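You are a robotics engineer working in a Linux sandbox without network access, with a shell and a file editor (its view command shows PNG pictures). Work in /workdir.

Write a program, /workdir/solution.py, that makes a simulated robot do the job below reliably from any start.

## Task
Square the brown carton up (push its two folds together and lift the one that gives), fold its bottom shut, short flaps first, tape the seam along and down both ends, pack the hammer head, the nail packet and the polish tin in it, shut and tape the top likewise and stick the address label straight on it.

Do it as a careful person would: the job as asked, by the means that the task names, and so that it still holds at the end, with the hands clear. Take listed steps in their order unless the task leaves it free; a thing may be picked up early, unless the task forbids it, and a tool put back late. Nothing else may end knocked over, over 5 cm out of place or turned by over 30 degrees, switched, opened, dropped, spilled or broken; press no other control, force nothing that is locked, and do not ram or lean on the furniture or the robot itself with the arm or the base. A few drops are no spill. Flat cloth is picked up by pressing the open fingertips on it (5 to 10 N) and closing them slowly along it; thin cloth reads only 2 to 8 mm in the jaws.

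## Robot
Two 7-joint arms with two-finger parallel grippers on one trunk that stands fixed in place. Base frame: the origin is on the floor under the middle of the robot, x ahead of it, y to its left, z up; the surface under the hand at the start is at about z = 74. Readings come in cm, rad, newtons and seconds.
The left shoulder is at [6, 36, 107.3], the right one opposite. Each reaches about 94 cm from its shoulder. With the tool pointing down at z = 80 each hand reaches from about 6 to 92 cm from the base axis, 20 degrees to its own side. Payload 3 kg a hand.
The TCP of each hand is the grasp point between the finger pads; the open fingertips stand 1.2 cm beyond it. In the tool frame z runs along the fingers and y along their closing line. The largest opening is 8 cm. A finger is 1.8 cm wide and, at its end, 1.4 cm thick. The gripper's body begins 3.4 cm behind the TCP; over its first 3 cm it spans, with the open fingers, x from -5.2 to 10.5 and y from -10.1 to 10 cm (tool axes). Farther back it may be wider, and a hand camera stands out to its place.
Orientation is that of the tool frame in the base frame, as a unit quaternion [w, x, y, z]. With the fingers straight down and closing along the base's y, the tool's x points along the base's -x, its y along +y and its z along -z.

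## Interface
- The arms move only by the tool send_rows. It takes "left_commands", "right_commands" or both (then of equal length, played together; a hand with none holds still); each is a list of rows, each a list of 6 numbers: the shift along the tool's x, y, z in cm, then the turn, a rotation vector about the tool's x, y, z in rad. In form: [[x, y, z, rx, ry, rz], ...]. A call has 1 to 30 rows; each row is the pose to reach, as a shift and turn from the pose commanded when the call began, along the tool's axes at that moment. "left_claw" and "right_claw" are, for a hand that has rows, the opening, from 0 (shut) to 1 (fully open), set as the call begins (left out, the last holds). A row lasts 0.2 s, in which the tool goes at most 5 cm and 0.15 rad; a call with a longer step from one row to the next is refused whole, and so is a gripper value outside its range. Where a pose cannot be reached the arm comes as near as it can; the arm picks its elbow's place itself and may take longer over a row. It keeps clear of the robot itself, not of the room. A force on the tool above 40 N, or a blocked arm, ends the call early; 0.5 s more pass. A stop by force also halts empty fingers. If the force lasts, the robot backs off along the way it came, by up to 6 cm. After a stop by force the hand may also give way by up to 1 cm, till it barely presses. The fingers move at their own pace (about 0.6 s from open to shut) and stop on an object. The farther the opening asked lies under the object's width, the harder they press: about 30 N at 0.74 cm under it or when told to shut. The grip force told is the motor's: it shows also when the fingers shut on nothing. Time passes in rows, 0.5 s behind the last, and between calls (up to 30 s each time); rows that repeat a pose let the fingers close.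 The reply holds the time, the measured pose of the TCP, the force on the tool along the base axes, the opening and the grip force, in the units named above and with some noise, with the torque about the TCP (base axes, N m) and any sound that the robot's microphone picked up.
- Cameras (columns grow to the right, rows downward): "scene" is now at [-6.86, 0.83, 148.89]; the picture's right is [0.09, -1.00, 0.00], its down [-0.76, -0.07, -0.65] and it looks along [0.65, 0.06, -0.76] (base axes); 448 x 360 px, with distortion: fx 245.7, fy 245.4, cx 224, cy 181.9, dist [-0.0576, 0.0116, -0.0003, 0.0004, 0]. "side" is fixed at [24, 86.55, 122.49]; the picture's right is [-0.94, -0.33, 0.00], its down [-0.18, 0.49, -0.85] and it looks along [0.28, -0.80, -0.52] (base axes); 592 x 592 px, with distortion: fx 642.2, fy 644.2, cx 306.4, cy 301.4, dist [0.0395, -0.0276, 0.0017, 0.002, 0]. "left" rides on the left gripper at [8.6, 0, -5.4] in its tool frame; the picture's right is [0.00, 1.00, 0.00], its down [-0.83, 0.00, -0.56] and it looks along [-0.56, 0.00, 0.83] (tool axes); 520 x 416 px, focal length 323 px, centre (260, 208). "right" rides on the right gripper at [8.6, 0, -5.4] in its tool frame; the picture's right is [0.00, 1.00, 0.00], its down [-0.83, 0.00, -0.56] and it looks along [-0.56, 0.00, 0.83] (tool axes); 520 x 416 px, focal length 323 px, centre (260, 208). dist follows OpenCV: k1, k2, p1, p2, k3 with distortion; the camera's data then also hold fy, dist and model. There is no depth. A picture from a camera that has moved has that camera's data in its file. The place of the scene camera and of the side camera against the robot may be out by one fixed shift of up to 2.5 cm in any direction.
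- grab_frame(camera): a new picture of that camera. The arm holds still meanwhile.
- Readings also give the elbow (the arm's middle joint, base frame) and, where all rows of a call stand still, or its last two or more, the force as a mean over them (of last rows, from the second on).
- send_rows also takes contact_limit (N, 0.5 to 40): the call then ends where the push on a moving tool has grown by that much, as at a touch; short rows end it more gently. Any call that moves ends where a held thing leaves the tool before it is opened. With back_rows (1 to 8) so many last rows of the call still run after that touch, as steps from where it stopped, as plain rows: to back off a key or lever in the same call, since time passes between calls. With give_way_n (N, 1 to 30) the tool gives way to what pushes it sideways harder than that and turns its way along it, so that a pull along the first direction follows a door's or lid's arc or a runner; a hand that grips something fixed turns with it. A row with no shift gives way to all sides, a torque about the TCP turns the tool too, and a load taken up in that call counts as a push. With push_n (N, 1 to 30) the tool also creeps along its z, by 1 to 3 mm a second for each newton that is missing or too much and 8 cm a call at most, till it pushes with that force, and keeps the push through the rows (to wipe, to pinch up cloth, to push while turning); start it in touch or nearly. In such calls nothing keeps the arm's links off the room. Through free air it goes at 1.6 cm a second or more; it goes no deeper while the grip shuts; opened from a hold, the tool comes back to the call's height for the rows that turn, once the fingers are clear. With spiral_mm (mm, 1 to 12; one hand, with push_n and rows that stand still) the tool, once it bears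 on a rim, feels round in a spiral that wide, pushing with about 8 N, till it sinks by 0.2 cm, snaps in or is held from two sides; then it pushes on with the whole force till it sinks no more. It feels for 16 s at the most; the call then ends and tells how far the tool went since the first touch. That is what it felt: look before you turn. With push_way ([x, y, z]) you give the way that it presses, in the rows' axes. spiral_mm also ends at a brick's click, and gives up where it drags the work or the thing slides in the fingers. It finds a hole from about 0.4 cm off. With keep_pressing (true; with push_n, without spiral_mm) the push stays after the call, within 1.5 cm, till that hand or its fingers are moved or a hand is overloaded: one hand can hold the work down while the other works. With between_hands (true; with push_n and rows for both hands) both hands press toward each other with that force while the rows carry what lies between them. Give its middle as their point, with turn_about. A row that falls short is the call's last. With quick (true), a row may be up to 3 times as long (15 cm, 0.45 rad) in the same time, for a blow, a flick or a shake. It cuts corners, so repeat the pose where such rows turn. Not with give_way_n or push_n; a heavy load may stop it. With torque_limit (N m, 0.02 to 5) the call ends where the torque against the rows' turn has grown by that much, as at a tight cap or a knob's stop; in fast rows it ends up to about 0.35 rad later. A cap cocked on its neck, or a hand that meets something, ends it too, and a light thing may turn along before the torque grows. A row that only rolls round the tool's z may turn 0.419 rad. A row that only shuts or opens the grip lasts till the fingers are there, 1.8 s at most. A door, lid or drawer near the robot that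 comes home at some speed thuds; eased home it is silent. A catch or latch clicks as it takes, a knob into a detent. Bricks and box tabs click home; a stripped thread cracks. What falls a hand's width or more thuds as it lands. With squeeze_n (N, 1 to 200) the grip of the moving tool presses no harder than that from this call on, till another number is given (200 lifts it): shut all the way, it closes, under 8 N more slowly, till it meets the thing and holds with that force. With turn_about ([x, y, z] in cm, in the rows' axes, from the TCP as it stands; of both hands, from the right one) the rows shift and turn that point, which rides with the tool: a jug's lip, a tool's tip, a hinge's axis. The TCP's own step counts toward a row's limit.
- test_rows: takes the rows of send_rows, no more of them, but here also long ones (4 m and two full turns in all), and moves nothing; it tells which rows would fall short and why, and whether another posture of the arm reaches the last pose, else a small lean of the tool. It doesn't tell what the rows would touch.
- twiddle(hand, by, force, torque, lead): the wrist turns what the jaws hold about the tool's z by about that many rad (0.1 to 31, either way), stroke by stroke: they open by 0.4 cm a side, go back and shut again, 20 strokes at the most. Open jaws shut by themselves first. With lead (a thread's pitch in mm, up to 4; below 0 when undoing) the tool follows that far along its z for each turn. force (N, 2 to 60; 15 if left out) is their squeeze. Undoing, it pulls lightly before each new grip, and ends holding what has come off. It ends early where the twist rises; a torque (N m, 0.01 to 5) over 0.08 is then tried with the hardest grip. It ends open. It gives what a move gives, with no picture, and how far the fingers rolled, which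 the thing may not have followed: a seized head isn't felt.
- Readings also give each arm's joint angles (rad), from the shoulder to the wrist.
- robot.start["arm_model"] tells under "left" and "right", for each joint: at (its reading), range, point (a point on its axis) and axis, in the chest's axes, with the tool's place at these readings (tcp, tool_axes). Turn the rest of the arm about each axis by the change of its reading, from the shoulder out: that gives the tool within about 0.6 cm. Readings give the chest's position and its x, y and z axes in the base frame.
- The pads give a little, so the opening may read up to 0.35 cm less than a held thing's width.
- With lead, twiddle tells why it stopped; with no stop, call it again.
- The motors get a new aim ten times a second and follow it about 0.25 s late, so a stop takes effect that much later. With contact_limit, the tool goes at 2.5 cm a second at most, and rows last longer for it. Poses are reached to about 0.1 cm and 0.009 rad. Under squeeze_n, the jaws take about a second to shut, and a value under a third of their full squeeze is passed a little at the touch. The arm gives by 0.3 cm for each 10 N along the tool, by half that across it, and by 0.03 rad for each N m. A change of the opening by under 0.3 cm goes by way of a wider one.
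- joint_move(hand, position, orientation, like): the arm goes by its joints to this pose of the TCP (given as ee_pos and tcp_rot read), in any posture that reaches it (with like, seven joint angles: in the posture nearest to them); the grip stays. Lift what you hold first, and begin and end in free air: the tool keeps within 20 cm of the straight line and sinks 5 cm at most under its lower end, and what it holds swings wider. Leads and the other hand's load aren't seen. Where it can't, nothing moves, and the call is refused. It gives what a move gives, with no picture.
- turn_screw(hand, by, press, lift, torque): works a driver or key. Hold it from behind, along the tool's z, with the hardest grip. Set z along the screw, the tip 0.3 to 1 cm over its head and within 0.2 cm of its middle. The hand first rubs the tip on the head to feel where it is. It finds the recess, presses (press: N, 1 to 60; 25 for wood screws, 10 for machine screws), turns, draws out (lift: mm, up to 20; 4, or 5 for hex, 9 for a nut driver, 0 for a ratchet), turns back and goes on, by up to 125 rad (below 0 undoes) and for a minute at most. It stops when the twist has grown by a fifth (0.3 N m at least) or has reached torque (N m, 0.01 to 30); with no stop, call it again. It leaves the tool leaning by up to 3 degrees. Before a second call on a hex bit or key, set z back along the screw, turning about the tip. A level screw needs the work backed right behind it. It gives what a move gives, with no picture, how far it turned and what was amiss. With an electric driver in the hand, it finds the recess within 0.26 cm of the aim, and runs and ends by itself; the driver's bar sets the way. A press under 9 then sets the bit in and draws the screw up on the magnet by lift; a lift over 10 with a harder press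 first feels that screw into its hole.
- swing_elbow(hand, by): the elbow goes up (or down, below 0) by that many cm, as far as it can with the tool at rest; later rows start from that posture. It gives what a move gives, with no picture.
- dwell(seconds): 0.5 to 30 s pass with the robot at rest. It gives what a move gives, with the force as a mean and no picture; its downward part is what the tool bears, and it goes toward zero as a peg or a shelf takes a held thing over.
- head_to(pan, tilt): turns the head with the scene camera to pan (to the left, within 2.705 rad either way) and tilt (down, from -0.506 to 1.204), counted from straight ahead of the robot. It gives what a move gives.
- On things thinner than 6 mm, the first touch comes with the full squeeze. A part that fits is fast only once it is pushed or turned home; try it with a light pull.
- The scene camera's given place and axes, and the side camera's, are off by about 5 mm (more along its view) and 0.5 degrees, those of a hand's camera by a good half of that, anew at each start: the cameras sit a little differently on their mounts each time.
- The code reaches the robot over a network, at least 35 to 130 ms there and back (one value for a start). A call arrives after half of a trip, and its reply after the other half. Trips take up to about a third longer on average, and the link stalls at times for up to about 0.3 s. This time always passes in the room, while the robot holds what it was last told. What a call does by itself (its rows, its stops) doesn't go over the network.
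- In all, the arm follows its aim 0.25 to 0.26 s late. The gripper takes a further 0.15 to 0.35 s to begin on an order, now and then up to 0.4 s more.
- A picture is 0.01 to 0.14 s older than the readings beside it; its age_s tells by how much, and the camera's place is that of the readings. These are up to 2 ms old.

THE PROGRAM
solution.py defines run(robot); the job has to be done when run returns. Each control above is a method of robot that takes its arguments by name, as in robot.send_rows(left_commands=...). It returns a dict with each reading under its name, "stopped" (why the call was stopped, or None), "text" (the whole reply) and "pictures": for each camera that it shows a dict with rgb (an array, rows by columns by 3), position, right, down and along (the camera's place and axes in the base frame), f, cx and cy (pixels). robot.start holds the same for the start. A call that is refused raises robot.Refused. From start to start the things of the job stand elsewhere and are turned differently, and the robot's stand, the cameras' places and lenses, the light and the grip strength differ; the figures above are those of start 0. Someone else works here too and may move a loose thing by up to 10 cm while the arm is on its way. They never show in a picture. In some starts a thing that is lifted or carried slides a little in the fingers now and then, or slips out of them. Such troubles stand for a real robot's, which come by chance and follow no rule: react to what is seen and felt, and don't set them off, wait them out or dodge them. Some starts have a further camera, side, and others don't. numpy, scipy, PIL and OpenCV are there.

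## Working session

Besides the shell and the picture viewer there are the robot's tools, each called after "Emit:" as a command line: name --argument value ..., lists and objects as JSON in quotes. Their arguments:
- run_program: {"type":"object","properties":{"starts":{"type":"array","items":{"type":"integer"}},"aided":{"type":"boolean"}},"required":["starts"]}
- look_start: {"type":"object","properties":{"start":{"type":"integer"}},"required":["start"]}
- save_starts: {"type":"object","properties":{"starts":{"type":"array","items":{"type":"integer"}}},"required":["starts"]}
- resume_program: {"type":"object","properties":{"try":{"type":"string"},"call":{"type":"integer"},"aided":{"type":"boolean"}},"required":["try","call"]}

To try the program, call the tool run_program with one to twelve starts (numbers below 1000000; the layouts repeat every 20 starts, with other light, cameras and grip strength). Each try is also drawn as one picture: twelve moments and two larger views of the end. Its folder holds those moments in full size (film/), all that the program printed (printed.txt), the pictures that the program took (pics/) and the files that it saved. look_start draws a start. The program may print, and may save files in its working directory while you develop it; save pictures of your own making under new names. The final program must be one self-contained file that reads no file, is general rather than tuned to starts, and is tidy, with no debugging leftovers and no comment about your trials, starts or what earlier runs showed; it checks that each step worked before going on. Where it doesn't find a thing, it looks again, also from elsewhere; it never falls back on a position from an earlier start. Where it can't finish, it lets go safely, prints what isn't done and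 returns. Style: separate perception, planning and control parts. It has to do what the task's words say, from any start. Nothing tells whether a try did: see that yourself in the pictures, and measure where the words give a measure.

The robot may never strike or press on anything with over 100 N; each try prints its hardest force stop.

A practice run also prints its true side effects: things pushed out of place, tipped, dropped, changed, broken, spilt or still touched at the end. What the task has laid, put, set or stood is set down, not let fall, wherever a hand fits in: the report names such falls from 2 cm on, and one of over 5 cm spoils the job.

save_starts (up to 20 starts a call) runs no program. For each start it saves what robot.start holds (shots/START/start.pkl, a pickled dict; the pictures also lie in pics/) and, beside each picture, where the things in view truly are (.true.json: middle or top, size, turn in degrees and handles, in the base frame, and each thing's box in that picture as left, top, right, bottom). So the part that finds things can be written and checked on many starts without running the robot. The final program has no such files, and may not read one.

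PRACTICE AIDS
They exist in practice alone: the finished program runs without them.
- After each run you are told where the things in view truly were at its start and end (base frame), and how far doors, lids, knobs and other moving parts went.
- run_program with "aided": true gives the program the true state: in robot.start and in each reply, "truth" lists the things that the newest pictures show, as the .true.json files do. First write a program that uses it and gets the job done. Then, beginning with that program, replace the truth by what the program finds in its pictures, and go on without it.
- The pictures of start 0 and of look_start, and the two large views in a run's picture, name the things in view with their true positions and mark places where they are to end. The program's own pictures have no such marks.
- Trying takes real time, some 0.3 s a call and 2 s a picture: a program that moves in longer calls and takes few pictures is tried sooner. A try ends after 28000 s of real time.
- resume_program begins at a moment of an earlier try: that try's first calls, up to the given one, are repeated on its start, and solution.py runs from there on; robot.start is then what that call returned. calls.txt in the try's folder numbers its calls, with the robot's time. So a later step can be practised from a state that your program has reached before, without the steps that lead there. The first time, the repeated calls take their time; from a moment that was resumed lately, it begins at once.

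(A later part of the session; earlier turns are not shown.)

```bash
cd /workdir && cat src/d_planning.py
```

```text
# ======================================================================================================
# Planning: poses in the carton's frame, unless a function says otherwise
# ======================================================================================================

LYING_PLACE, STANDING_PLACE = vec(0, -3, 0), vec(4, -3, 0)      # from where the carton lay flat
HEADROOM, CARRY_HEIGHT = 9.0, 15.0
SURVEY = ((48, 22, 46, 0, 10), (44, 30, 42, 55, 36), (66, 28, 45, 105, 25))     # x, y from the middle, z, heading, tilt
SECOND_SURVEY = ((44, 46, 44, 10, 14), (62, 42, 46, 20, 22), (40, 21, 50, 25, 22))
PACKING = {HAMMER: (3.5, 2.7, 0), PACKET: (3.3, -2.0, 0), TIN: (-4.0, -0.5, 180)}   # x, y and yaw of the hand


def viewpoint(eye, heading, tilt):
    """Pose that puts the hand's camera at eye, looking toward a heading at a tilt from the vertical."""
    axes = rot(EZ, heading) @ rot(EY, CAMERA_TILT - tilt) @ upright()
    return np.asarray(eye, float) - axes @ CAMERA_AT, axes


def survey_poses(x, aside, z, heading, tilt):
    return {hand: viewpoint((x, side * aside, z), -side * heading, tilt) for hand, side in SIDE.items()}


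def lookout_frame(site):
    return Frame(np.maximum(site.origin, (47, -np.inf, 0)))


def lookout_poses():
    """Two views from opposite corners that show all four walls."""
    return {hand: viewpoint(eye, bearing(-eye), 42) for hand, eye in (('left', vec(-9, 24, 37)), ('right', vec(13, -24, 37)))}


def end_viewpoint(stance, end):
    """The right hand's view of the far (1) or the near (-1) end."""
    eye = vec(21 * end, -17, stance.top + 19)
    return viewpoint(eye, bearing(END * end * EX - eye), 22 if end > 0 else 36)


def easiest_yaw(hand, pose):
    """The yaw at which the wrist is in the middle of its range, for a pose's place and tilt (base frame)."""
    return bearing(pose[0] - SHOULDER[hand]) - SIDE[hand] * np.interp(np.linalg.norm(tilt_and_yaw(pose[1])[0]), (20, 55), (43, -10))


def wrist_turn(hand, pose):
    return wrap(tilt_and_yaw(pose[1])[1] - easiest_yaw(hand, pose))


def travel_way(hand, start, goal, height):
    """Poses (base frame) up to a height, across with the wrist turning within its range, and down to the goal."""
    ends = [vec(*pose[0][:2], max(pose[0][2], height)) for pose in (start, goal)]
    tilts = [tilt_and_yaw(pose[1])[0] for pose in (start, goal)]
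    yaws = [easiest_yaw(hand, pose) + wrist_turn(hand, pose) for pose in (start, goal)]

    def blend(pair, share):
        return pair[0] + (pair[1] - pair[0]) * share

    return [(blend(ends, t), rot(blend(tilts, t), 1.0) @ upright(blend(yaws, t))) for t in (0, 1 / 3, 2 / 3, 1)] + [goal]


# ---- squaring up

OPENING = np.array([
    # wall angle, tilt of the lower wall, its shift, left lean, right lean, how far the fold lies up the right fingers, squeeze
    (7, 0, 0, 8, -4, 0.5, 0.72), (14, 0, 0, 8, -2, 0.6, 0.6), (24, 0, 0, 8, 0, 0.7, 0.28), (30, 0, 0, 8, 0, 0.75, 0.22), (32, 0, -7, 8, 0, 0.75, 0.2),
    (50, 0, -10, 25, 0, 0.75, 0.15), (65, 0, -10, 45, 0, 0.9, 0.1), (80, 0, -10, 48, 0, 2, 0.1),
    (100, 18, -10, 60, 0, 2, 0.1), (134, 38.4, -10, 73, 13, 2, 0.1)])
FOLD_GIVE = 0.042       # cm that each hand and fold give for a newton
EASING = np.array([OPENING[-1], (101, 16, -10, 65, 5, 2, 0), (85, 10, -10, 60, 0, 2, 0)])


def fold_grip(gap, lift=0.0):
    """Fingertips at the flat carton's two folds, a gap from each."""
    return {'left': tip_at((0, FLAT_HALF + gap, 0.42 + lift), lean(-EY, 8, True), TIP_HALF),
            'right': tip_at((0, -FLAT_HALF - gap, 0.35 + lift), lean(EY, -4, False), -TIP_HALF)}


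def opening_poses(angle, tilt, shift, left_lean, right_lean, lag, squeeze):
    rise = angle - tilt
    along, normal = vec(0, -cos(rise), sin(rise)), vec(0, sin(rise), cos(rise))
    lower_fold = vec(0, FLAT_HALF - LENGTH + shift, 0.38)
    left_fold, right_fold = lower_fold + LENGTH * vec(0, cos(tilt), sin(tilt)), lower_fold + WIDTH * along
    raised = 2 * TIP_HALF * sin(min(left_lean, 48)) - np.interp(angle, (7, 24), (0.22, 0.05))
    on_wall = max((raised - CARD * cos(rise)) / sin(rise), 0) * along + CARD * normal
    return {'left': tip_at(left_fold + vec(0, on_wall[1] - squeeze, raised), lean(-EY, left_lean, True), TIP_HALF),
            'right': tip_at(right_fold + vec(0, squeeze - CARD * sin(rise), 0), lean(EY, right_lean, False), -TIP_HALF, TIP_REACH - lag)}


def reopening_keys(angle, middle):
    """The keys for a carton that lies part open, with its middle at some y."""
    first = vec(*[np.interp(angle, OPENING[:, 0], column) for column in OPENING.T])
    first[2] = middle - WIDTH / 2 * (1 - cos(angle))
    return np.vstack([first, OPENING[OPENING[:, 0] > angle + 3]])


def opening_way(keys):
    moments = []
    for first, second in zip(keys, keys[1:]):
        count = int(max(np.abs(second - first)[[0, 2, 3]] / (2, 1, 4))) + 1
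        moments += [opening_poses(*key) for key in np.linspace(first, second, count + 1)[1:]]
    return together(*moments)


# ---- turning the carton over between the hands

def standing_grip(share, gap):
    """Fingertips on the short walls, from the carton's middle, at a share of the quarter turn that stands it up."""
    turn = rot(EY, 90 * share)
    return {hand: tip_at(turn @ vec(-1.8, side * (END + gap), 2.2), turn @ rot(EY, -43) @ lean(-side * EY, 58, True), TIP_HALF)
            for hand, side in SIDE.items()}


def overturning_grip(share, gap):
    """Fingertips on the long walls, from the carton's middle, at a share of the half turn; they roll on the walls to stay off the table."""
    turn, tilt = rot(EY, 180 * share), np.interp(share, (0, 0.2, 0.8, 1), (36, 72, 108, 128))
    edge = TIP_HALF * np.sign(tilt - 90)
    return {hand: tip_at(turn @ vec(0, side * (FLANK + gap), -1.3 - edge), turn @ lean(-side * EY, tilt, False), edge)
            for hand, side in SIDE.items()}


def held_at(frame, grip):
    return {hand: frame.pose(pose) for hand, pose in grip.items()}


def flap_pinch(height):
    """The left hand astride the long flap on its side."""
    return vec(0, WIDTH / 2 + CARD / 2, BOTTOM_UP.long_hinge + height), upright()


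# ---- folding flaps; reach is the contact's distance from the hinge

def on_flap(hinge, outward, angle, reach, axes, corners, face=1):
    """Pose in which the foremost of some fingertip corners (tool frame) touches a flap's outer (1) or inner (-1) face."""
    along, normal = flap_axes(outward, angle)
    corners = np.asarray(corners, float) @ axes.T
    depth = (CARD if face > 0 else 0) - face * (face * corners @ normal).min()
    return hinge + along * (reach - corners.mean(axis=0) @ along) + normal * depth, axes


TIP_EDGES = ((TIP_HALF, 0, TIP_REACH), (-TIP_HALF, 0, TIP_REACH))


def short_flap_poses(stance, angle, reach):
    """Each open hand folds a short flap with its inner finger: the bottom's with the seam across, the top's with it ahead."""
    poses = {}
    for hand, side in SIDE.items():
        outward, camera, tilt = (side * EX, side * EY, 5) if stance is UPRIGHT else (-side * EX, -EY, 15)
        axes = tool_axes(-outward * sin(tilt) - EZ * cos(tilt), camera)
        inner_tip = [(0, -np.sign(axes[:, 1] @ outward) * y, TIP_REACH) for y in (FULL_OPENING / 2, FULL_OPENING / 2 + FINGER)]
        poses[hand] = on_flap(outward * LENGTH / 2 + EZ * stance.short_hinge, outward, angle, reach, axes, inner_tip)
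    return poses


def long_hinge(stance, side, x=0.0):
    return vec(x, side * WIDTH / 2, stance.long_hinge)


def long_flap_poses(stance, angle, reach):
    """Both hands fold the long flaps near the far end, which leaves room for the left hand to straddle the seam."""
    return {hand: on_flap(long_hinge(stance, side, x), side * EY, angle, reach, lean(-side * EY, tilt, False), TIP_EDGES)
            for hand, side, x, tilt in (('left', 1, 2, 30), ('right', -1, 7.5, 45))}


def splaying_poses(angle, reach):
    tilt = np.interp(angle, (-120, -30), (10, 25))
    return {hand: on_flap(long_hinge(UPRIGHT, side), side * EY, angle, reach, lean(-side * EY, tilt, False), TIP_EDGES, -1)
            for hand, side in SIDE.items()}


def raising_poses(angle, reach):
    """The fingers wedge themselves under the spread flaps' edges and lean over as these rise."""
    tilt, upper_side = np.interp(angle, (-85, -40), (32, 55)), [(TIP_HALF, 0, TIP_REACH), (TIP_HALF, 0, TIP_REACH - 2)]
    return {hand: on_flap(long_hinge(UPRIGHT, side), side * EY, angle, reach, lean(-side * EY, tilt, True), upper_side)
            for hand, side in SIDE.items()}


def holding_pose(height):
    """The open left hand reaches over its spread flap, with a finger on each short top flap."""
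    return tip_at((0, 3.6, UPRIGHT.short_hinge + height), lean(-EY, 18, False), TIP_HALF)


STRADDLE_OPENING = 6.4


def straddling_pose(stance, angle, reach):
    """The left hand folds its flap with the outer finger, so that the other finger comes down across the seam."""
    return on_flap(long_hinge(stance, 1, -7), EY, angle, reach, lean(EX, 6, False), [(TIP_HALF, STRADDLE_OPENING / 2, TIP_REACH)])


def steadying_way(stance):
    """The left hand goes from astride the seam to a place on the lid beside the tape's way."""
    beside = tip_at((0, 5.6, stance.top), lean(-EY, 58, True), -TIP_HALF)
    astride = straddling_pose(stance, 90, 3.8)
    return [shifted(astride, by) for by in ((0, 0, 2), (0, 6, 2))] + [shifted(beside, by) for by in ((-6, 2, 2.5), (0, 0, 1.5), (0, 0, 0.4))]


# ---- taping

ROLLER_IN_HAND = upright().T @ (ROLLER - GUN_GRIP)
FAR_TILT, TOP_TILT, EDGE_TILT, NEAR_TILT = 3.0, -5.0, -48.0, -68.0
TAPE_PRESSURE, MOST_GIVE = 5.3, 1.8


def roller_give(tilt):
    """How far (cm per N) the roller gives to an end wall: the wrist twists under the gun's lever."""
    return 0.03 + 0.12 * cos(tilt + 10) ** 2


def roller_pose(x, z, tilt, y=0.0):
    """Pose for the gun's roller at (x, y, z); at tilt 0 the gun hangs straight down, and above 0 its handle leans toward +x."""
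    axes = rot(EY, tilt) @ tool_axes(EY, EZ)
    return vec(x, y, z) - axes @ ROLLER_IN_HAND, axes


def leg_end(stance):
    """Height at which the tape begins and ends; the two seams' legs do not meet."""
    return stance.top - 4.4


def taping_keys(stance):
    """The outline of the roller's way as (x, z, tilt, y): in from the right, down the far end, over the top, down the near end, out."""
    x, top, low = END + ROLLER_RADIUS, stance.top, leg_end(stance)
    return [(x + 1.2, top + 4, FAR_TILT, -12), (x + 1.2, top + 2, FAR_TILT), (x + 1.2, low, FAR_TILT), (x, top + 1, TOP_TILT), (5, top + 1, TOP_TILT),
            (-END, top + 1, EDGE_TILT), (-x - 0.8, top, NEAR_TILT), (-x, low, NEAR_TILT), (-x - 1, low, -35),
            (-x - 2.5, low, -35), (-x - 2.5, top + 3, -30), (4, top + 4, -20, -4)]


def cutting_pose(wall, z, tilt):
    """The gun tipped up on the near wall, with whichever of roller and blade is foremost on it."""
    return roller_pose(wall - max(ROLLER_RADIUS, 2.55 * cos(tilt) + 1.05 * sin(tilt)), z, tilt)


# ---- labelling

LABEL_PLACE = vec(0, 3.7, UPRIGHT.top)
LABEL_PITCH, LABEL_ASIDE = 42.0, 1.2


def label_axes(pitch):
    """The left hand holding the label's end from behind and from the left, the label pointing along +x and down by a pitch."""
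    return rot(EY, pitch) @ tool_axes(EX * cos(50) - EY * sin(50), -EY * cos(50) - EX * sin(50))


def label_scoop():
    """In the feeder's frame: the open fingers around the label's end, and the shut ones with that end bent up."""
    along, normal = rot(EY, LABEL_PITCH) @ EX, rot(EY, LABEL_PITCH) @ EZ
    held = vec(LABEL_ON_FEEDER - 1.5, LABEL_ASIDE, FEEDER_TOP) - 2.86 * along
    return (held - 1.2 * normal + 0.65 * along, label_axes(LABEL_PITCH)), (held, label_axes(LABEL_PITCH))


def label_laying_pose(behind, above):
    """The left hand, behind and above the place of the label's far end."""
    return LABEL_PLACE + vec(4.5 - behind, LABEL_ASIDE, above), label_axes(45)


def label_pinning_pose(height):
    return tip_at(LABEL_PLACE + vec(3.1, -1.2, height), lean(EY, 25, False), TIP_HALF)


# ---- keeping clear

AMPLE_ROOM = 2.5
DRAG_OPENING = 0.6


def cloud(parts, spacing=1.4):
    """Points that fill boxes whose sides run along the axes."""
    return np.vstack([box(*[np.linspace(low, high, 2 + int((high - low) / spacing)) for low, high in zip(part.min(axis=0), part.max(axis=0))])
                      for part in parts])


def hand_points(pose, opening):
    return pose[0] + cloud(hand_boxes(opening)) @ pose[1].T


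def thinned(points):
    return np.unique(np.round(points / 0.7), axis=0) * 0.7


class Obstacles:
    """Tells how far points keep from some parts."""

    def __init__(self, parts):
        self.faces = [np.unique(ConvexHull(part).equations.round(4), axis=0) for part in parts]

    def distances(self, points):
        nearest = np.full(points.shape[:-1], np.inf)
        for faces in self.faces:
            nearest = np.minimum(nearest, (points @ faces[:, :3].T + faces[:, 3]).max(axis=-1))
        return nearest

    def clearance(self, points):
        return self.distances(points).min()


def ease(arm, frames, way, obstacles):
    """For each frame, how easy a way given in it is for an arm's joints and its wrist: 1 is ample, below 0 it is impossible."""
    room, wrists = arm.rehearse(frames, way)
    gap = np.minimum(obstacles.distances(wrists), wrists[..., 2] - TABLE_HEIGHT).min(axis=0) - Arm.WRIST_RADIUS
    return np.minimum(room / 0.25, gap / AMPLE_ROOM)


def inside_table(table, point):
    return cv2.pointPolygonTest(table, tuple(map(float, point[:2])), True)


class Work:
    """A part of the job, in its own frame: the hands' ways, the space that they and their loads pass, and where the carton stands."""

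    def __init__(self, moves, loads, footprint):
        self.ways = [(hand, [lookout_poses()[hand], (vec(0, 18 * SIDE[hand], 28), upright()), shifted(way[0], 10 * EZ), *way])
                     for move in moves for hand, way in move.items()]
        points = np.vstack([hand_points(pose, 5) for move in moves for way in move.values() for pose in filled_in(way, 3.0, 0.2)] + loads)
        self.space = thinned(points[(points[:, 2] < 9.5) | (points[:, 0] > 10 + 0.5 * points[:, 2])])
        self.low_space = self.space[self.space[:, 2] < 7]
        self.footprint = footprint

    def room(self, frame, obstacles, table):
        support = min(inside_table(table, corner) for corner in frame.to_base(self.footprint))
        return min(obstacles.clearance(frame.to_base(self.space)), support + 1)

    def best_frame(self, arms, obstacles, table, yaws, cost):
        """Where the work has most room both on the table and in the joints; cost(frame) tells good places apart."""
        frames = [Frame(vec(x, y, TABLE_HEIGHT), yaw) for x in range(36, 66, 3) for y in range(-6, 22, 3) for yaw in yaws]
        for refined in (False, True):
            room = np.minimum([self.room(frame, obstacles, table) / AMPLE_ROOM for frame in frames], 1)
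            frames, room = zip(*[pair for pair in zip(frames, room) if pair[1] > room.max() - 1])
            reach = np.minimum(np.min([ease(arms[hand], frames, way, obstacles) for hand, way in self.ways], axis=0), 1.5)
            best = frames[np.argmax(np.minimum(room, reach) + 0.2 * (room + reach) - [cost(frame) for frame in frames])]
            if not refined:
                frames = [Frame(best.origin + (x, y, 0), best.yaw + turn) for x, y, turn in box(range(-2, 3), range(-2, 3), (-2.5, 0, 2.5))]
        return best


def squaring_work():
    """From the flat carton to its short bottom flaps."""
    lying, standing = Frame(LYING_PLACE + FLANK * EZ), Frame(STANDING_PLACE + BOTTOM_UP.middle * EZ)
    moves = [together(fold_grip(1.1), *[opening_poses(*key) for key in OPENING]),
             together(held_at(lying, standing_grip(0, 2)), held_at(standing, standing_grip(1, 1.5))),
             together(*[held_at(Frame(STANDING_PLACE, -90), short_flap_poses(BOTTOM_UP, *key)) for key in ((-15, 5.5), (90, 3.3), (165, 3.2))])]
    tube = box((-TUBE_HALF, TUBE_HALF + STANDING_PLACE[0]), (-END - 3, END - 3), (0, 10))
    return Work(moves, [cloud(FLAT.parts), cloud([tube, tube * (0.8, 1, 0.5) + (0, -5, 2)])], box((-7, 11.5), (-17, 17), (0,)))


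def seam_work():
    """From the long bottom flaps to the label."""
    moves, loads = [], []
    gun = (cloud(GUN.bulk) - GUN_GRIP) @ upright()
    for stance in (BOTTOM_UP, UPRIGHT):
        folding = together(*[long_flap_poses(stance, *key) for key in ((-45, 6), (93, 4))])
        taping = [roller_pose(*key) for key in taping_keys(stance)]
        folding['left'] += [long_flap_poses(stance, -10, 8)['left'], straddling_pose(stance, -10, 8), *steadying_way(stance)]
        moves += [folding, {'right': taping}]
        loads += [position + gun @ axes.T for position, axes in taping]
    moves += [together(*[held_at(Frame(height * EZ), overturning_grip(*key)) for height, *key in (
                  (BOTTOM_UP.middle, 0, 1.5), (17.5, 0, 0), (17.5, 0.2, 0), (17, 0.5, 0), (16, 0.8, 0), (15, 1, 0), (UPRIGHT.middle, 1, 1))]),
              together(*[splaying_poses(*key) for key in ((10, 6), (-50, 4.2), (-110, 4.2), (-155, 4.2))]),
              together(*[raising_poses(*key) for key in ((-97, 7.8), (-97, 6.4), (-50, 6), (10, 5.5))]),
              together(*[short_flap_poses(UPRIGHT, *key) for key in ((-15, 5.5), (30, 4.5), (90, 3.3), (140, 3.2))]),
              {'left': [label_laying_pose(5.9, 8), label_laying_pose(7.8, 3.5)]}]
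    loads += [cloud([box((-END, END), (-FLANK - 3, FLANK + 3), (0, 3)), box((-END, END), (-FLANK - FLAP, FLANK + FLAP), (5, 9))])]
    return Work(moves, loads, box((-END, END), (-FLANK, FLANK), (0,)))


def plan_slide(start, goal, fixed, loose, table):
    """Frames that take the flat carton to a goal: straight, or by way of a place with room to turn it."""
    outline = cloud([box((-TUBE_HALF, TUBE_HALF), (y,), (1,)) for y in (-FLAT_HALF, FLAT_HALF)]
                    + [box((x,), (-FLAT_HALF, FLAT_HALF), (1,)) for x in (-TUBE_HALF, TUBE_HALF)])
    hindrances = ((10, Obstacles(fixed)), (1, Obstacles(loose)))

    def frames(stops):
        return [first.toward(second, share) for first, second in zip(stops, stops[1:])
                for share in np.linspace(0, 1, 2 + int(first.gap(second) + abs(second.yaw - first.yaw) / 3))[1:]]

    def cost(way):
        return sum(0.05 + max(0, 6 - inside_table(table, frame.origin)) ** 2
                   + sum(weight * max(0, 2 - obstacles.clearance(frame.to_base(outline))) ** 2 for weight, obstacles in hindrances) for frame in way)

    turning_places = [goal.origin + (x, y, 0) for x in range(-6, 9, 2) for y in range(-8, 9, 2)]
    way = min([frames([start, goal])] + [frames([start, Frame(place, start.yaw), Frame(place, goal.yaw), goal]) for place in turning_places], key=cost)
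    return way, np.vstack([frame.to_base(cloud(FLAT.parts, 2.0)) for frame in way])


def sliding_poses(turn, height):
    """Both hands on the flat carton, placed so that they keep side by side while it turns."""
    line = BASE.moved(turn=turn / 2)
    return {hand: line.pose(tip_at((0, side * 9, height), upright(-side * 90))) for hand, side in SIDE.items()}


def grasp_width(thing):
    return GUN_HANDLE if thing is GUN else thing.size[1]


def grasp_opening(thing):
    return min(grasp_width(thing) + 2.4, FULL_OPENING)


def plan_grasps(thing, places, obstacles, arms):
    """For each place of a thing, the hand and its pose (base frame) for lifting it there, or None where no hand gets at it."""
    turns, pose = range(0, 360, 30 if thing is TIN else 180), (vec(0, 0, thing.size[2] - 0.4), upright())
    if thing is GUN:
        turns, pose, arms = (0,), (GUN_GRIP, upright()), {'right': arms['right']}
    frames, points = [place.moved(turn=turn) for place in places for turn in turns], hand_points(pose, grasp_opening(thing))
    room = np.array([obstacles.clearance(frame.to_base(points)) for frame in frames])
    options = [[] for _ in places]
    for hand, arm in arms.items():
        reach = ease(arm, frames, [shifted(pose, 16 * EZ), pose], obstacles)
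        for k in np.flatnonzero((room > 0.5) & (reach > 0.35)):
            merit = min(room[k], 1.5) + 0.5 * min(reach[k], 2) + 0.01 * SIDE[hand] * frames[k].origin[1]
            options[k // len(turns)].append((merit, hand, frames[k].pose(pose)))
    return [max(found, key=lambda option: option[0])[1:] if found else None for found in options]


def dragging_holds(top, obstacles, arms):
    """Hands and poses (base frame) with the fingertips on a point, the upright and easy ones first."""
    frames, holds = [Frame(top, yaw) for yaw in range(0, 360, 30)], []
    for hand, degrees in itertools.product(arms, (0, 16, 30)):
        pose = tip_at((0, 0, 0), lean(EX, degrees, True), -TIP_HALF * (degrees > 0))
        reach = ease(arms[hand], frames, [shifted(pose, 14 * EZ), pose], obstacles)
        holds += [(degrees / 30 - min(easy, 2), hand, frame.pose(pose)) for frame, easy in zip(frames, reach) if easy > 0.35]
    return [hold[1:] for hold in sorted(holds, key=lambda hold: hold[0])]


def plan_drag(thing, place, obstacles, table, arms, good):
    """The hand, its pose (base frame) and the shortest shift that drags a thing to a place that good(places) accepts, or None."""
    def room(points, shift):
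        return min(obstacles.clearance(points + step) for step in np.linspace(0, 1, 2 + int(np.linalg.norm(shift) / 2))[:, None] * shift)

    body, top = place.to_base(cloud(thing.bulk)), place.to_base((0, 0, np.vstack(thing.bulk)[:, 2].max()))
    needed, holds = min(obstacles.clearance(body), 1.0) - 0.05, dragging_holds(top, obstacles, arms)
    shifts = [distance * vec(cos(heading), sin(heading), 0) for distance in range(3, 27, 2) for heading in range(0, 360, 15)]
    shifts = [shift for shift in shifts if inside_table(table, top + shift) > 5 and room(body, shift) > needed]
    for shift in itertools.compress(shifts, shifts and good([Frame(place.origin + shift, place.yaw) for shift in shifts])):
        for hand, pose in holds:
            if room(hand_points(pose, DRAG_OPENING), shift) > 0.7 and ease(arms[hand], [BASE], [pose, shifted(pose, shift)], obstacles)[0] > 0.35:
                return hand, pose, shift
    return None
```

```bash
cd /workdir && sed -n 1,330p src/f_job.py
```

```text
# ======================================================================================================
# The job
# ======================================================================================================

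def check(condition, complaint):
    if not condition:
        raise Trouble(complaint)


class Job:
    """The steps of the job, each of which looks first, acts and then checks its result."""

    def __init__(self, robot):
        self.hands = Hands(robot)
        self.first_views = [View.of(hand, picture) for hand, picture in robot.start['pictures'].items() if hand in SIDE]
        self.arms = {hand: Arm(robot.start['arm_model'][hand], vec(*robot.start['chest position'])) for hand in SIDE}
        self.cameras = self.table = self.site = self.carton = None
        self.expected = None    # the state that the carton is being brought into
        self.pinning = False    # whether the left hand is holding the flaps down
        self.places = {}        # the frame of each thing that lies on the table
        self.held = None        # the hand that carries something, that thing and the pose for putting it back
        self.rests = {}         # where each thing lay that was taken up and is not back yet

    def steps(self):
        return [('find the things', self.survey),
                ('square the carton up', self.square_up),
                ('stand the carton on its top', self.stand_up),
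                ('fold the short bottom flaps', self.fold_short_flaps),
                ('turn the seam into reach', self.spin),
                ('shut and tape the bottom', self.shut_and_tape),
                ('turn the carton upright', self.overturn),
                ('spread the long top flaps', self.splay),
                *[(f'pack the {item.name}', lambda item=item: self.pack(item)) for item in ITEMS],
                ('fold the short top flaps', self.fold_short_flaps),
                ('shut and tape the top', self.shut_and_tape),
                ('stick the label on', self.label)]

    # ---- looking

    @property
    def height(self):
        """The height at which the hands pass over the carton and the small things."""
        tops = [np.vstack(carton.bulk)[:, 2].max() for carton in (self.carton, self.expected) if carton]
        return max([TABLE_HEIGHT + FEEDER_TOP] + tops) + HEADROOM

    @property
    def free_arms(self):
        return {hand: arm for hand, arm in self.arms.items() if hand == 'right' or not self.pinning}

    def view(self, hand):
        return self.cameras.develop(self.hands.view(hand))

    def parts(self, *leaving_out):
        """The parts of all that is on the table or will be put back on it, but for some things."""
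        parts = [part for thing, place in (*self.places.items(), *self.rests.items()) if thing not in leaving_out for part in place.place(thing.bulk)]
        return parts + (self.carton.bulk if self.carton and FLAT not in leaving_out else [])

    def point_cameras(self, frame, poses):
        """Bring the hands that are free to their poses, each on its own side; returns those hands."""
        poses = {hand: pose for hand, pose in poses.items() if hand in self.free_arms}
        for hand, pose in poses.items():
            if SIDE[hand] * (self.hands.aim[hand][0] - frame.origin)[1] < -12:
                self.hands.travel(self.height, frame, **{hand: pose})
        self.hands.travel(self.height, frame, FULL_OPENING, hold=3, **poses)
        return list(poses)

    def photograph(self, viewpoints):
        middle = Frame(vec(0, 6, TABLE_HEIGHT))
        return [self.hands.view(hand) for numbers in viewpoints for hand in self.point_cameras(middle, survey_poses(*numbers))]

    def find(self, thing, views, reach=None):
        """Look for a thing in some views, within a reach of its last place or anywhere, and note where it is."""
        allowed = on_table(self.table) & (within(self.places[thing], reach) if reach else True)
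        arguments = (views, TABLE_HEIGHT, self.parts(thing), allowed)
        found = (find_feeder(*arguments) if thing is FEEDER else find_flat(*arguments, self.places.get(FLAT)) if thing is FLAT
                 else find_thing(thing, *arguments))
        if found:
            self.places[thing] = found
        return found

    def find_again(self, thing, views):
        """Look for a thing near its last place, and then all over the table."""
        found = self.find(thing, views, 14)
        for viewpoints in (SURVEY, SECOND_SURVEY):
            if not found:
                views = views + [self.cameras.develop(view) for view in self.photograph(viewpoints)]
                found = self.find(thing, views)
        check(found, f'the {thing.name} is not to be seen')
        return found

    def look_out(self):
        """Views from opposite corners of the site, by the hands that are free."""
        hands = self.point_cameras(lookout_frame(self.site), lookout_poses())
        for hand in hands:
            self.hands.unwind(hand)
        return [self.view(hand) for hand in hands]

    def look_at_carton(self, *alternatives):
        """Find the carton as it should be now, as it was, or in one of some other states; returns the views."""
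        guesses, views = [guess for guess in (self.expected, self.carton, *alternatives) if guess], self.look_out()
        known = hand_parts(self.hands.pose('left'), self.hands.width('left')) if self.pinning else ()
        found = find_carton(views, guesses, known)
        if not found:
            views += [self.cameras.develop(view) for view in self.photograph(SURVEY)]
            found = find_carton(views, guesses, known)
        check(found, 'the carton does not look as it should')
        self.carton, self.expected = found, None
        return views

    def sees_inside(self, item):
        """Look down into the carton for an item."""
        pose = self.carton.frame.pose(viewpoint((-3, 0, 33), 0, 20))
        self.make_way('left', pose)
        self.hands.travel(self.height, opening=FULL_OPENING, hold=3, left=pose)
        return coloured_area([self.view('left')], item.colour, self.carton.frame.moved(3.5 * EZ), LENGTH / 2 - 1, WIDTH / 2 - 1) > 9

    def survey(self):
        views, wanted = list(self.first_views), (LEAFLET, FEEDER, GUN, FLAT, TIN, PACKET, HAMMER)
        for viewpoints in (SURVEY, SECOND_SURVEY):
            views += self.photograph(viewpoints)
            self.cameras, self.places = Cameras(views, TABLE_HEIGHT), {}
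            developed = [self.cameras.develop(view) for view in views]
            self.table = find_table(developed, TABLE_HEIGHT)
            missing = [thing.name for thing in wanted if not self.find(thing, developed)]
            if not missing:
                break
        check(not missing, 'not found: ' + ', '.join(missing))

    def choose_site(self, work, yaws, movable):
        """The best frame for some work: clear of what must stay put and, if that can be, of movable things and near the carton."""
        near = self.carton.frame if self.carton else self.places[FLAT]
        prices = [(0.5 if thing is GUN else 0.1, Obstacles(self.places[thing].place(thing.bulk))) for thing in movable]

        def cost(frame):
            return 0.005 * frame.gap(near) + sum(price for price, thing in prices if thing.clearance(frame.to_base(work.low_space)) < 1.3)

        self.site = work.best_frame(self.arms, Obstacles(self.parts(FLAT, *movable)), self.table, yaws, cost)

    # ---- handling loose things

    def make_way(self, hand, goal):
        """Park the other hand if it stands near the way to a goal."""
        other, = set(SIDE) - {hand}
        if not self.pinning and SIDE[hand] * (goal[0] - self.hands.aim[other][0])[1] < 33:
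            aside = np.clip(SIDE[other] * goal[0][1] + 34, 54, 68)
            self.hands.travel(self.height, **{other: (vec(44, aside * SIDE[other], TABLE_HEIGHT + 35), upright())})

    def approach(self, thing, plan, height):
        """Bring a hand over a thing until it has seen it stay in place. plan() gives the hand, its pose and maybe more."""
        for _ in range(4):
            planned = plan()
            check(planned, f'no hand gets at the {thing.name}')
            hand, pose, *more = planned
            before = self.places[thing]
            self.make_way(hand, pose)
            over = shifted(pose, height * EZ)
            self.hands.travel(self.height, opening=FULL_OPENING, hold=3, **{hand: over})
            now = self.find_again(thing, [self.view(hand)]).nearest_turn(before, min(thing.period, 180) if thing in ITEMS else 360)
            if before.gap(now) < 1.2 and abs(now.yaw - before.yaw) < 10 and np.allclose(self.hands.aim[hand][0], over[0], atol=1):
                return hand, now.pose(before.local_pose(pose)), *more
        raise Trouble(f'the {thing.name} does not stay in one place')

    def pick_up(self, thing, height):
        """Grasp a thing on the table, after dragging it to where a hand gets at it if need be; returns that hand."""
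        def grasp():
            return plan_grasps(thing, [self.places[thing]], Obstacles(self.parts(thing)), self.free_arms)[0]

        def plan():
            if not grasp():
                self.clear_away([GUN] if thing is GUN else [item for item in ITEMS if item in self.places], self.site.origin[None], self.carton.bulk)
            return grasp()

        hand, pose = self.approach(thing, plan, height)
        self.hands.go(hand, shifted(pose, 4.5 * EZ), opening=grasp_opening(thing))
        check(not self.hands.touch(hand, pose, 6, step=0.6), f'the fingers met something beside the {thing.name}')
        self.hands.grip(hand, 0)
        check(min(grasp_width(thing), thing.size[2]) - 0.6 < self.hands.width(hand) < grasp_width(thing) + 0.6, f'the {thing.name} is not in the fingers')
        self.held = hand, thing, self.rests.setdefault(thing, self.places[thing]).pose(self.places[thing].local_pose(pose))
        return hand

    def set_down(self, hand, pose):
        """Lower what a hand holds until it, or the hand, is borne, and let go."""
        self.hands.touch(hand, shifted(pose, -1.5 * EZ), 3)
        self.hands.grip(hand, self.hands.width(hand) + 1.0, 4)
        self.held = None
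        self.hands.shift(hand, 14 * EZ)

    def put_back(self):
        hand, thing, pose = self.held
        self.hands.go(hand, shifted(pose, 18 * EZ), shifted(pose, 2.5 * EZ), hold=3)
        self.set_down(hand, pose)
        self.places[thing] = self.rests[thing]

    def drag(self, thing, plan):
        """Drag a thing under the fingertips; plan() gives the hand, its pose and the shift."""
        hand, pose, shift = self.approach(thing, plan, 15 if thing is GUN else 13)
        if thing is GUN:
            self.rests.setdefault(GUN, self.places[GUN])
        self.make_way(hand, shifted(pose, shift))
        self.hands.go(hand, shifted(pose, 0.8 * EZ), opening=DRAG_OPENING)
        self.hands.push(8, **{hand: []})
        self.hands.push(8, step=1.0, hold=2, **{hand: [shifted(self.hands.aim[hand], shift)]})
        self.hands.shift(hand, 3 * EZ, 13 * EZ)
        self.hands.grip(hand, FULL_OPENING)
        self.places[thing] = Frame(self.places[thing].origin + shift, self.places[thing].yaw)
        self.find_again(thing, [self.view(hand)])

    def clear_away(self, things, space, bulk):
        """Drag things out of a space (points), to where a hand can lift them beside some bulk. Returns whether any needed it."""
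        def good(thing, places, room, *ignored):
            grasps = plan_grasps(thing, places, Obstacles(self.parts(FLAT, thing, *ignored) + bulk), self.free_arms)
            return [grasp and Obstacles(place.place(thing.bulk)).clearance(space) > room for place, grasp in zip(places, grasps)]

        def plan(thing, *ignored):
            return plan_drag(thing, self.places[thing], Obstacles(self.parts(thing, *ignored)), self.table, self.free_arms,
                             lambda places: good(thing, places, 2.2, *ignored))

        for drags in range(7):
            misplaced = [thing for thing in things if not good(thing, [self.places[thing]], 1.0)[0]]
            if not misplaced:
                return drags > 0
            thing = max(misplaced, key=lambda thing: self.places[thing].gap(self.site))
            if not plan(thing):
                others = [item for item in ITEMS if item in things and item is not thing]
                past_others = plan(thing, *others)
                check(past_others, f'there is no free place for the {thing.name}')
                body = self.places[thing].to_base(1.5 * cloud(thing.bulk))
                self.clear_away(others, np.vstack([space, *[body + share * past_others[2] for share in np.linspace(0, 1, 9)]]), bulk)
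            self.drag(thing, lambda: plan(thing))
        raise Trouble('the things stay in the way')

    # ---- squaring up

    def lay_out(self):
        work = squaring_work()
        self.choose_site(work, (-15, -10, -5, 0), (*ITEMS, GUN))
        for _ in range(5):
            flat = self.places[FLAT]
            turn = wrap(self.site.yaw - flat.yaw)
            in_place = flat.gap(self.site) < 0.9 and abs(turn) < 3
            goal = flat if in_place else Frame(self.site.origin, flat.yaw + np.clip(turn, -100, 100))
            way, swept = plan_slide(flat, goal, self.parts(FLAT, *ITEMS), self.parts(FLAT, LEAFLET, FEEDER, GUN), self.table)
            self.clear_away((*ITEMS, GUN), np.vstack([swept, self.site.to_base(work.low_space)]), [])
            if self.find_again(FLAT, self.look_out()).gap(flat) > 1.2:
                continue
            if in_place:
                return
            self.slide(self.places[FLAT], way)
            self.find_again(FLAT, self.look_out())
        raise Trouble('the flat carton did not follow the fingers')

    def slide(self, flat, way):
        hands = self.hands
        hands.travel(self.height, flat, 2.5, **sliding_poses(way[-1].yaw - flat.yaw, 2.2))
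        hands.push(8, left=[], right=[])
        for first in range(0, len(way), 20):
            grip, part = {hand: flat.local_pose(hands.aim[hand]) for hand in SIDE}, way[first:first + 20]
            hands.push(8, step=2.0, swing=0.1, hold=2, **together(*[held_at(frame, grip) for frame in part]))
            flat = self.places[FLAT] = part[-1]

    def break_open(self, flat):
        """Push the flat carton's folds together and lift the right one, which gives."""
        hands = self.hands
        hands.travel(self.height, flat, 4.8, **fold_grip(1.1, 0.8))
        hands.move(flat, step=0.4, **together(fold_grip(1.1), fold_grip(0.5)))
        hands.move(flat, step=0.15, hold=3, **together(fold_grip(-0.3)))
        check(2 < hands.load('left', 'right') < 24, 'the folds are not between the fingers')
        slack = (10 - hands.load('left', 'right')) * FOLD_GIVE
        hands.move(flat, step=0.15, **together(fold_grip(-0.3 - slack)))
        hands.shift('right', 1.2 * EZ, step=0.3)
        hands.move(flat, step=0.1, hold=5, **together(opening_poses(*OPENING[0, :-1], 1.22 + slack)))
        hands.move(flat, step=0.15, **together(opening_poses(*OPENING[0])))
        self.expected = Carton(flat, (30,))
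        hands.move(flat, hold=3, **opening_way(OPENING[:4]))
        check(1.5 < hands.load('left', 'right') < 15, 'the fold did not give')

    def square_up(self):
        """Open the carton and bend its walls past square, since they spring back."""
        hands = self.hands
        if self.carton:
            middle = self.site.to_local(self.carton.frame.origin)[1]
            flat, keys = self.carton.frame.moved(-middle * EY), reopening_keys(self.carton.bends[0], middle)
            hands.travel(self.height, flat, 4.8, **opening_poses(*keys[0, :-1], -1.5))
            hands.move(flat, step=0.3, **together(opening_poses(*keys[0])))
        else:
            self.lay_out()
            flat, keys = self.places[FLAT], OPENING[3:]
            self.break_open(flat)
            del self.places[FLAT]
        self.expected = Carton(flat.moved(LYING_PLACE), (84,))
        hands.move(flat, hold=3, **opening_way(keys))
        hands.wait(25)
        hands.move(flat, hold=3, **opening_way(EASING))
        hands.move(step=0.6, **{hand: [shifted(hands.aim[hand], flat.axes @ by)] for hand, by in (('left', (0, 5, 3)), ('right', (0, -6, 0)))})
        self.look_at_carton()
        check(72 < self.carton.bends[0] < 105, 'the carton is not square')

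    def turn_over(self, grip, middle, result, end, heights, opening):
        """Squeeze the carton at the height of its middle, turn it as grip says at some heights, and set it down in an end frame."""
        hands, squeeze = self.hands, -0.5
        start, end = self.carton.frame.moved(middle * EZ), end.moved(result.stance.middle * EZ)
        hands.travel(self.height, start, opening, **grip(0, 1.8))
        hands.move(start, step=0.3, hold=3, **together(grip(0, squeeze)))
        check(6 < hands.load('left', 'right') < 25, 'the carton is not between the hands')
        self.expected, frames = result, [start.toward(end, share) for share in np.linspace(0, 1, len(heights))]
        hands.move(step=1.5, swing=0.1, hold=2, **together(*[
            held_at(Frame(vec(*frame.origin[:2], TABLE_HEIGHT + height), frame.yaw), grip(share, squeeze))
            for frame, share, height in zip(frames, np.linspace(0, 1, len(heights)), heights)]))
        hands.move(end.moved(EZ), step=1.5, **together(grip(1, squeeze)))
        hands.move(end, step=0.4, hold=2, **together(grip(1, squeeze)))
        hands.move(end, step=0.6, **together(grip(1, 1.0), held_at(Frame(5 * EZ), grip(1, 2.5))))
        self.look_at_carton()

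    def stand_up(self):
        if self.carton.stance is None:
            shares, end = np.linspace(0, 1, 10), self.site.moved(STANDING_PLACE)
            self.turn_over(standing_grip, FLANK, Carton(end.moved(turn=-90), OPEN, BOTTOM_UP), end,
                           FLANK + 1 + 4.3 * shares + 3 * sin(180 * shares), 4.4)
        check(self.carton.stance is BOTTOM_UP, 'the carton does not stand')

    def overturn(self):
        if self.carton.stance is BOTTOM_UP:
            self.turn_over(overturning_grip, BOTTOM_UP.middle, Carton(self.site, OPEN, UPRIGHT), self.site.moved(0.1 * EZ),
                           17.5 - 2.5 * np.linspace(0, 1, 21) ** 3, FULL_OPENING)
        check(self.carton.stance is UPRIGHT, 'the carton is not upright')

    # ---- folding
```

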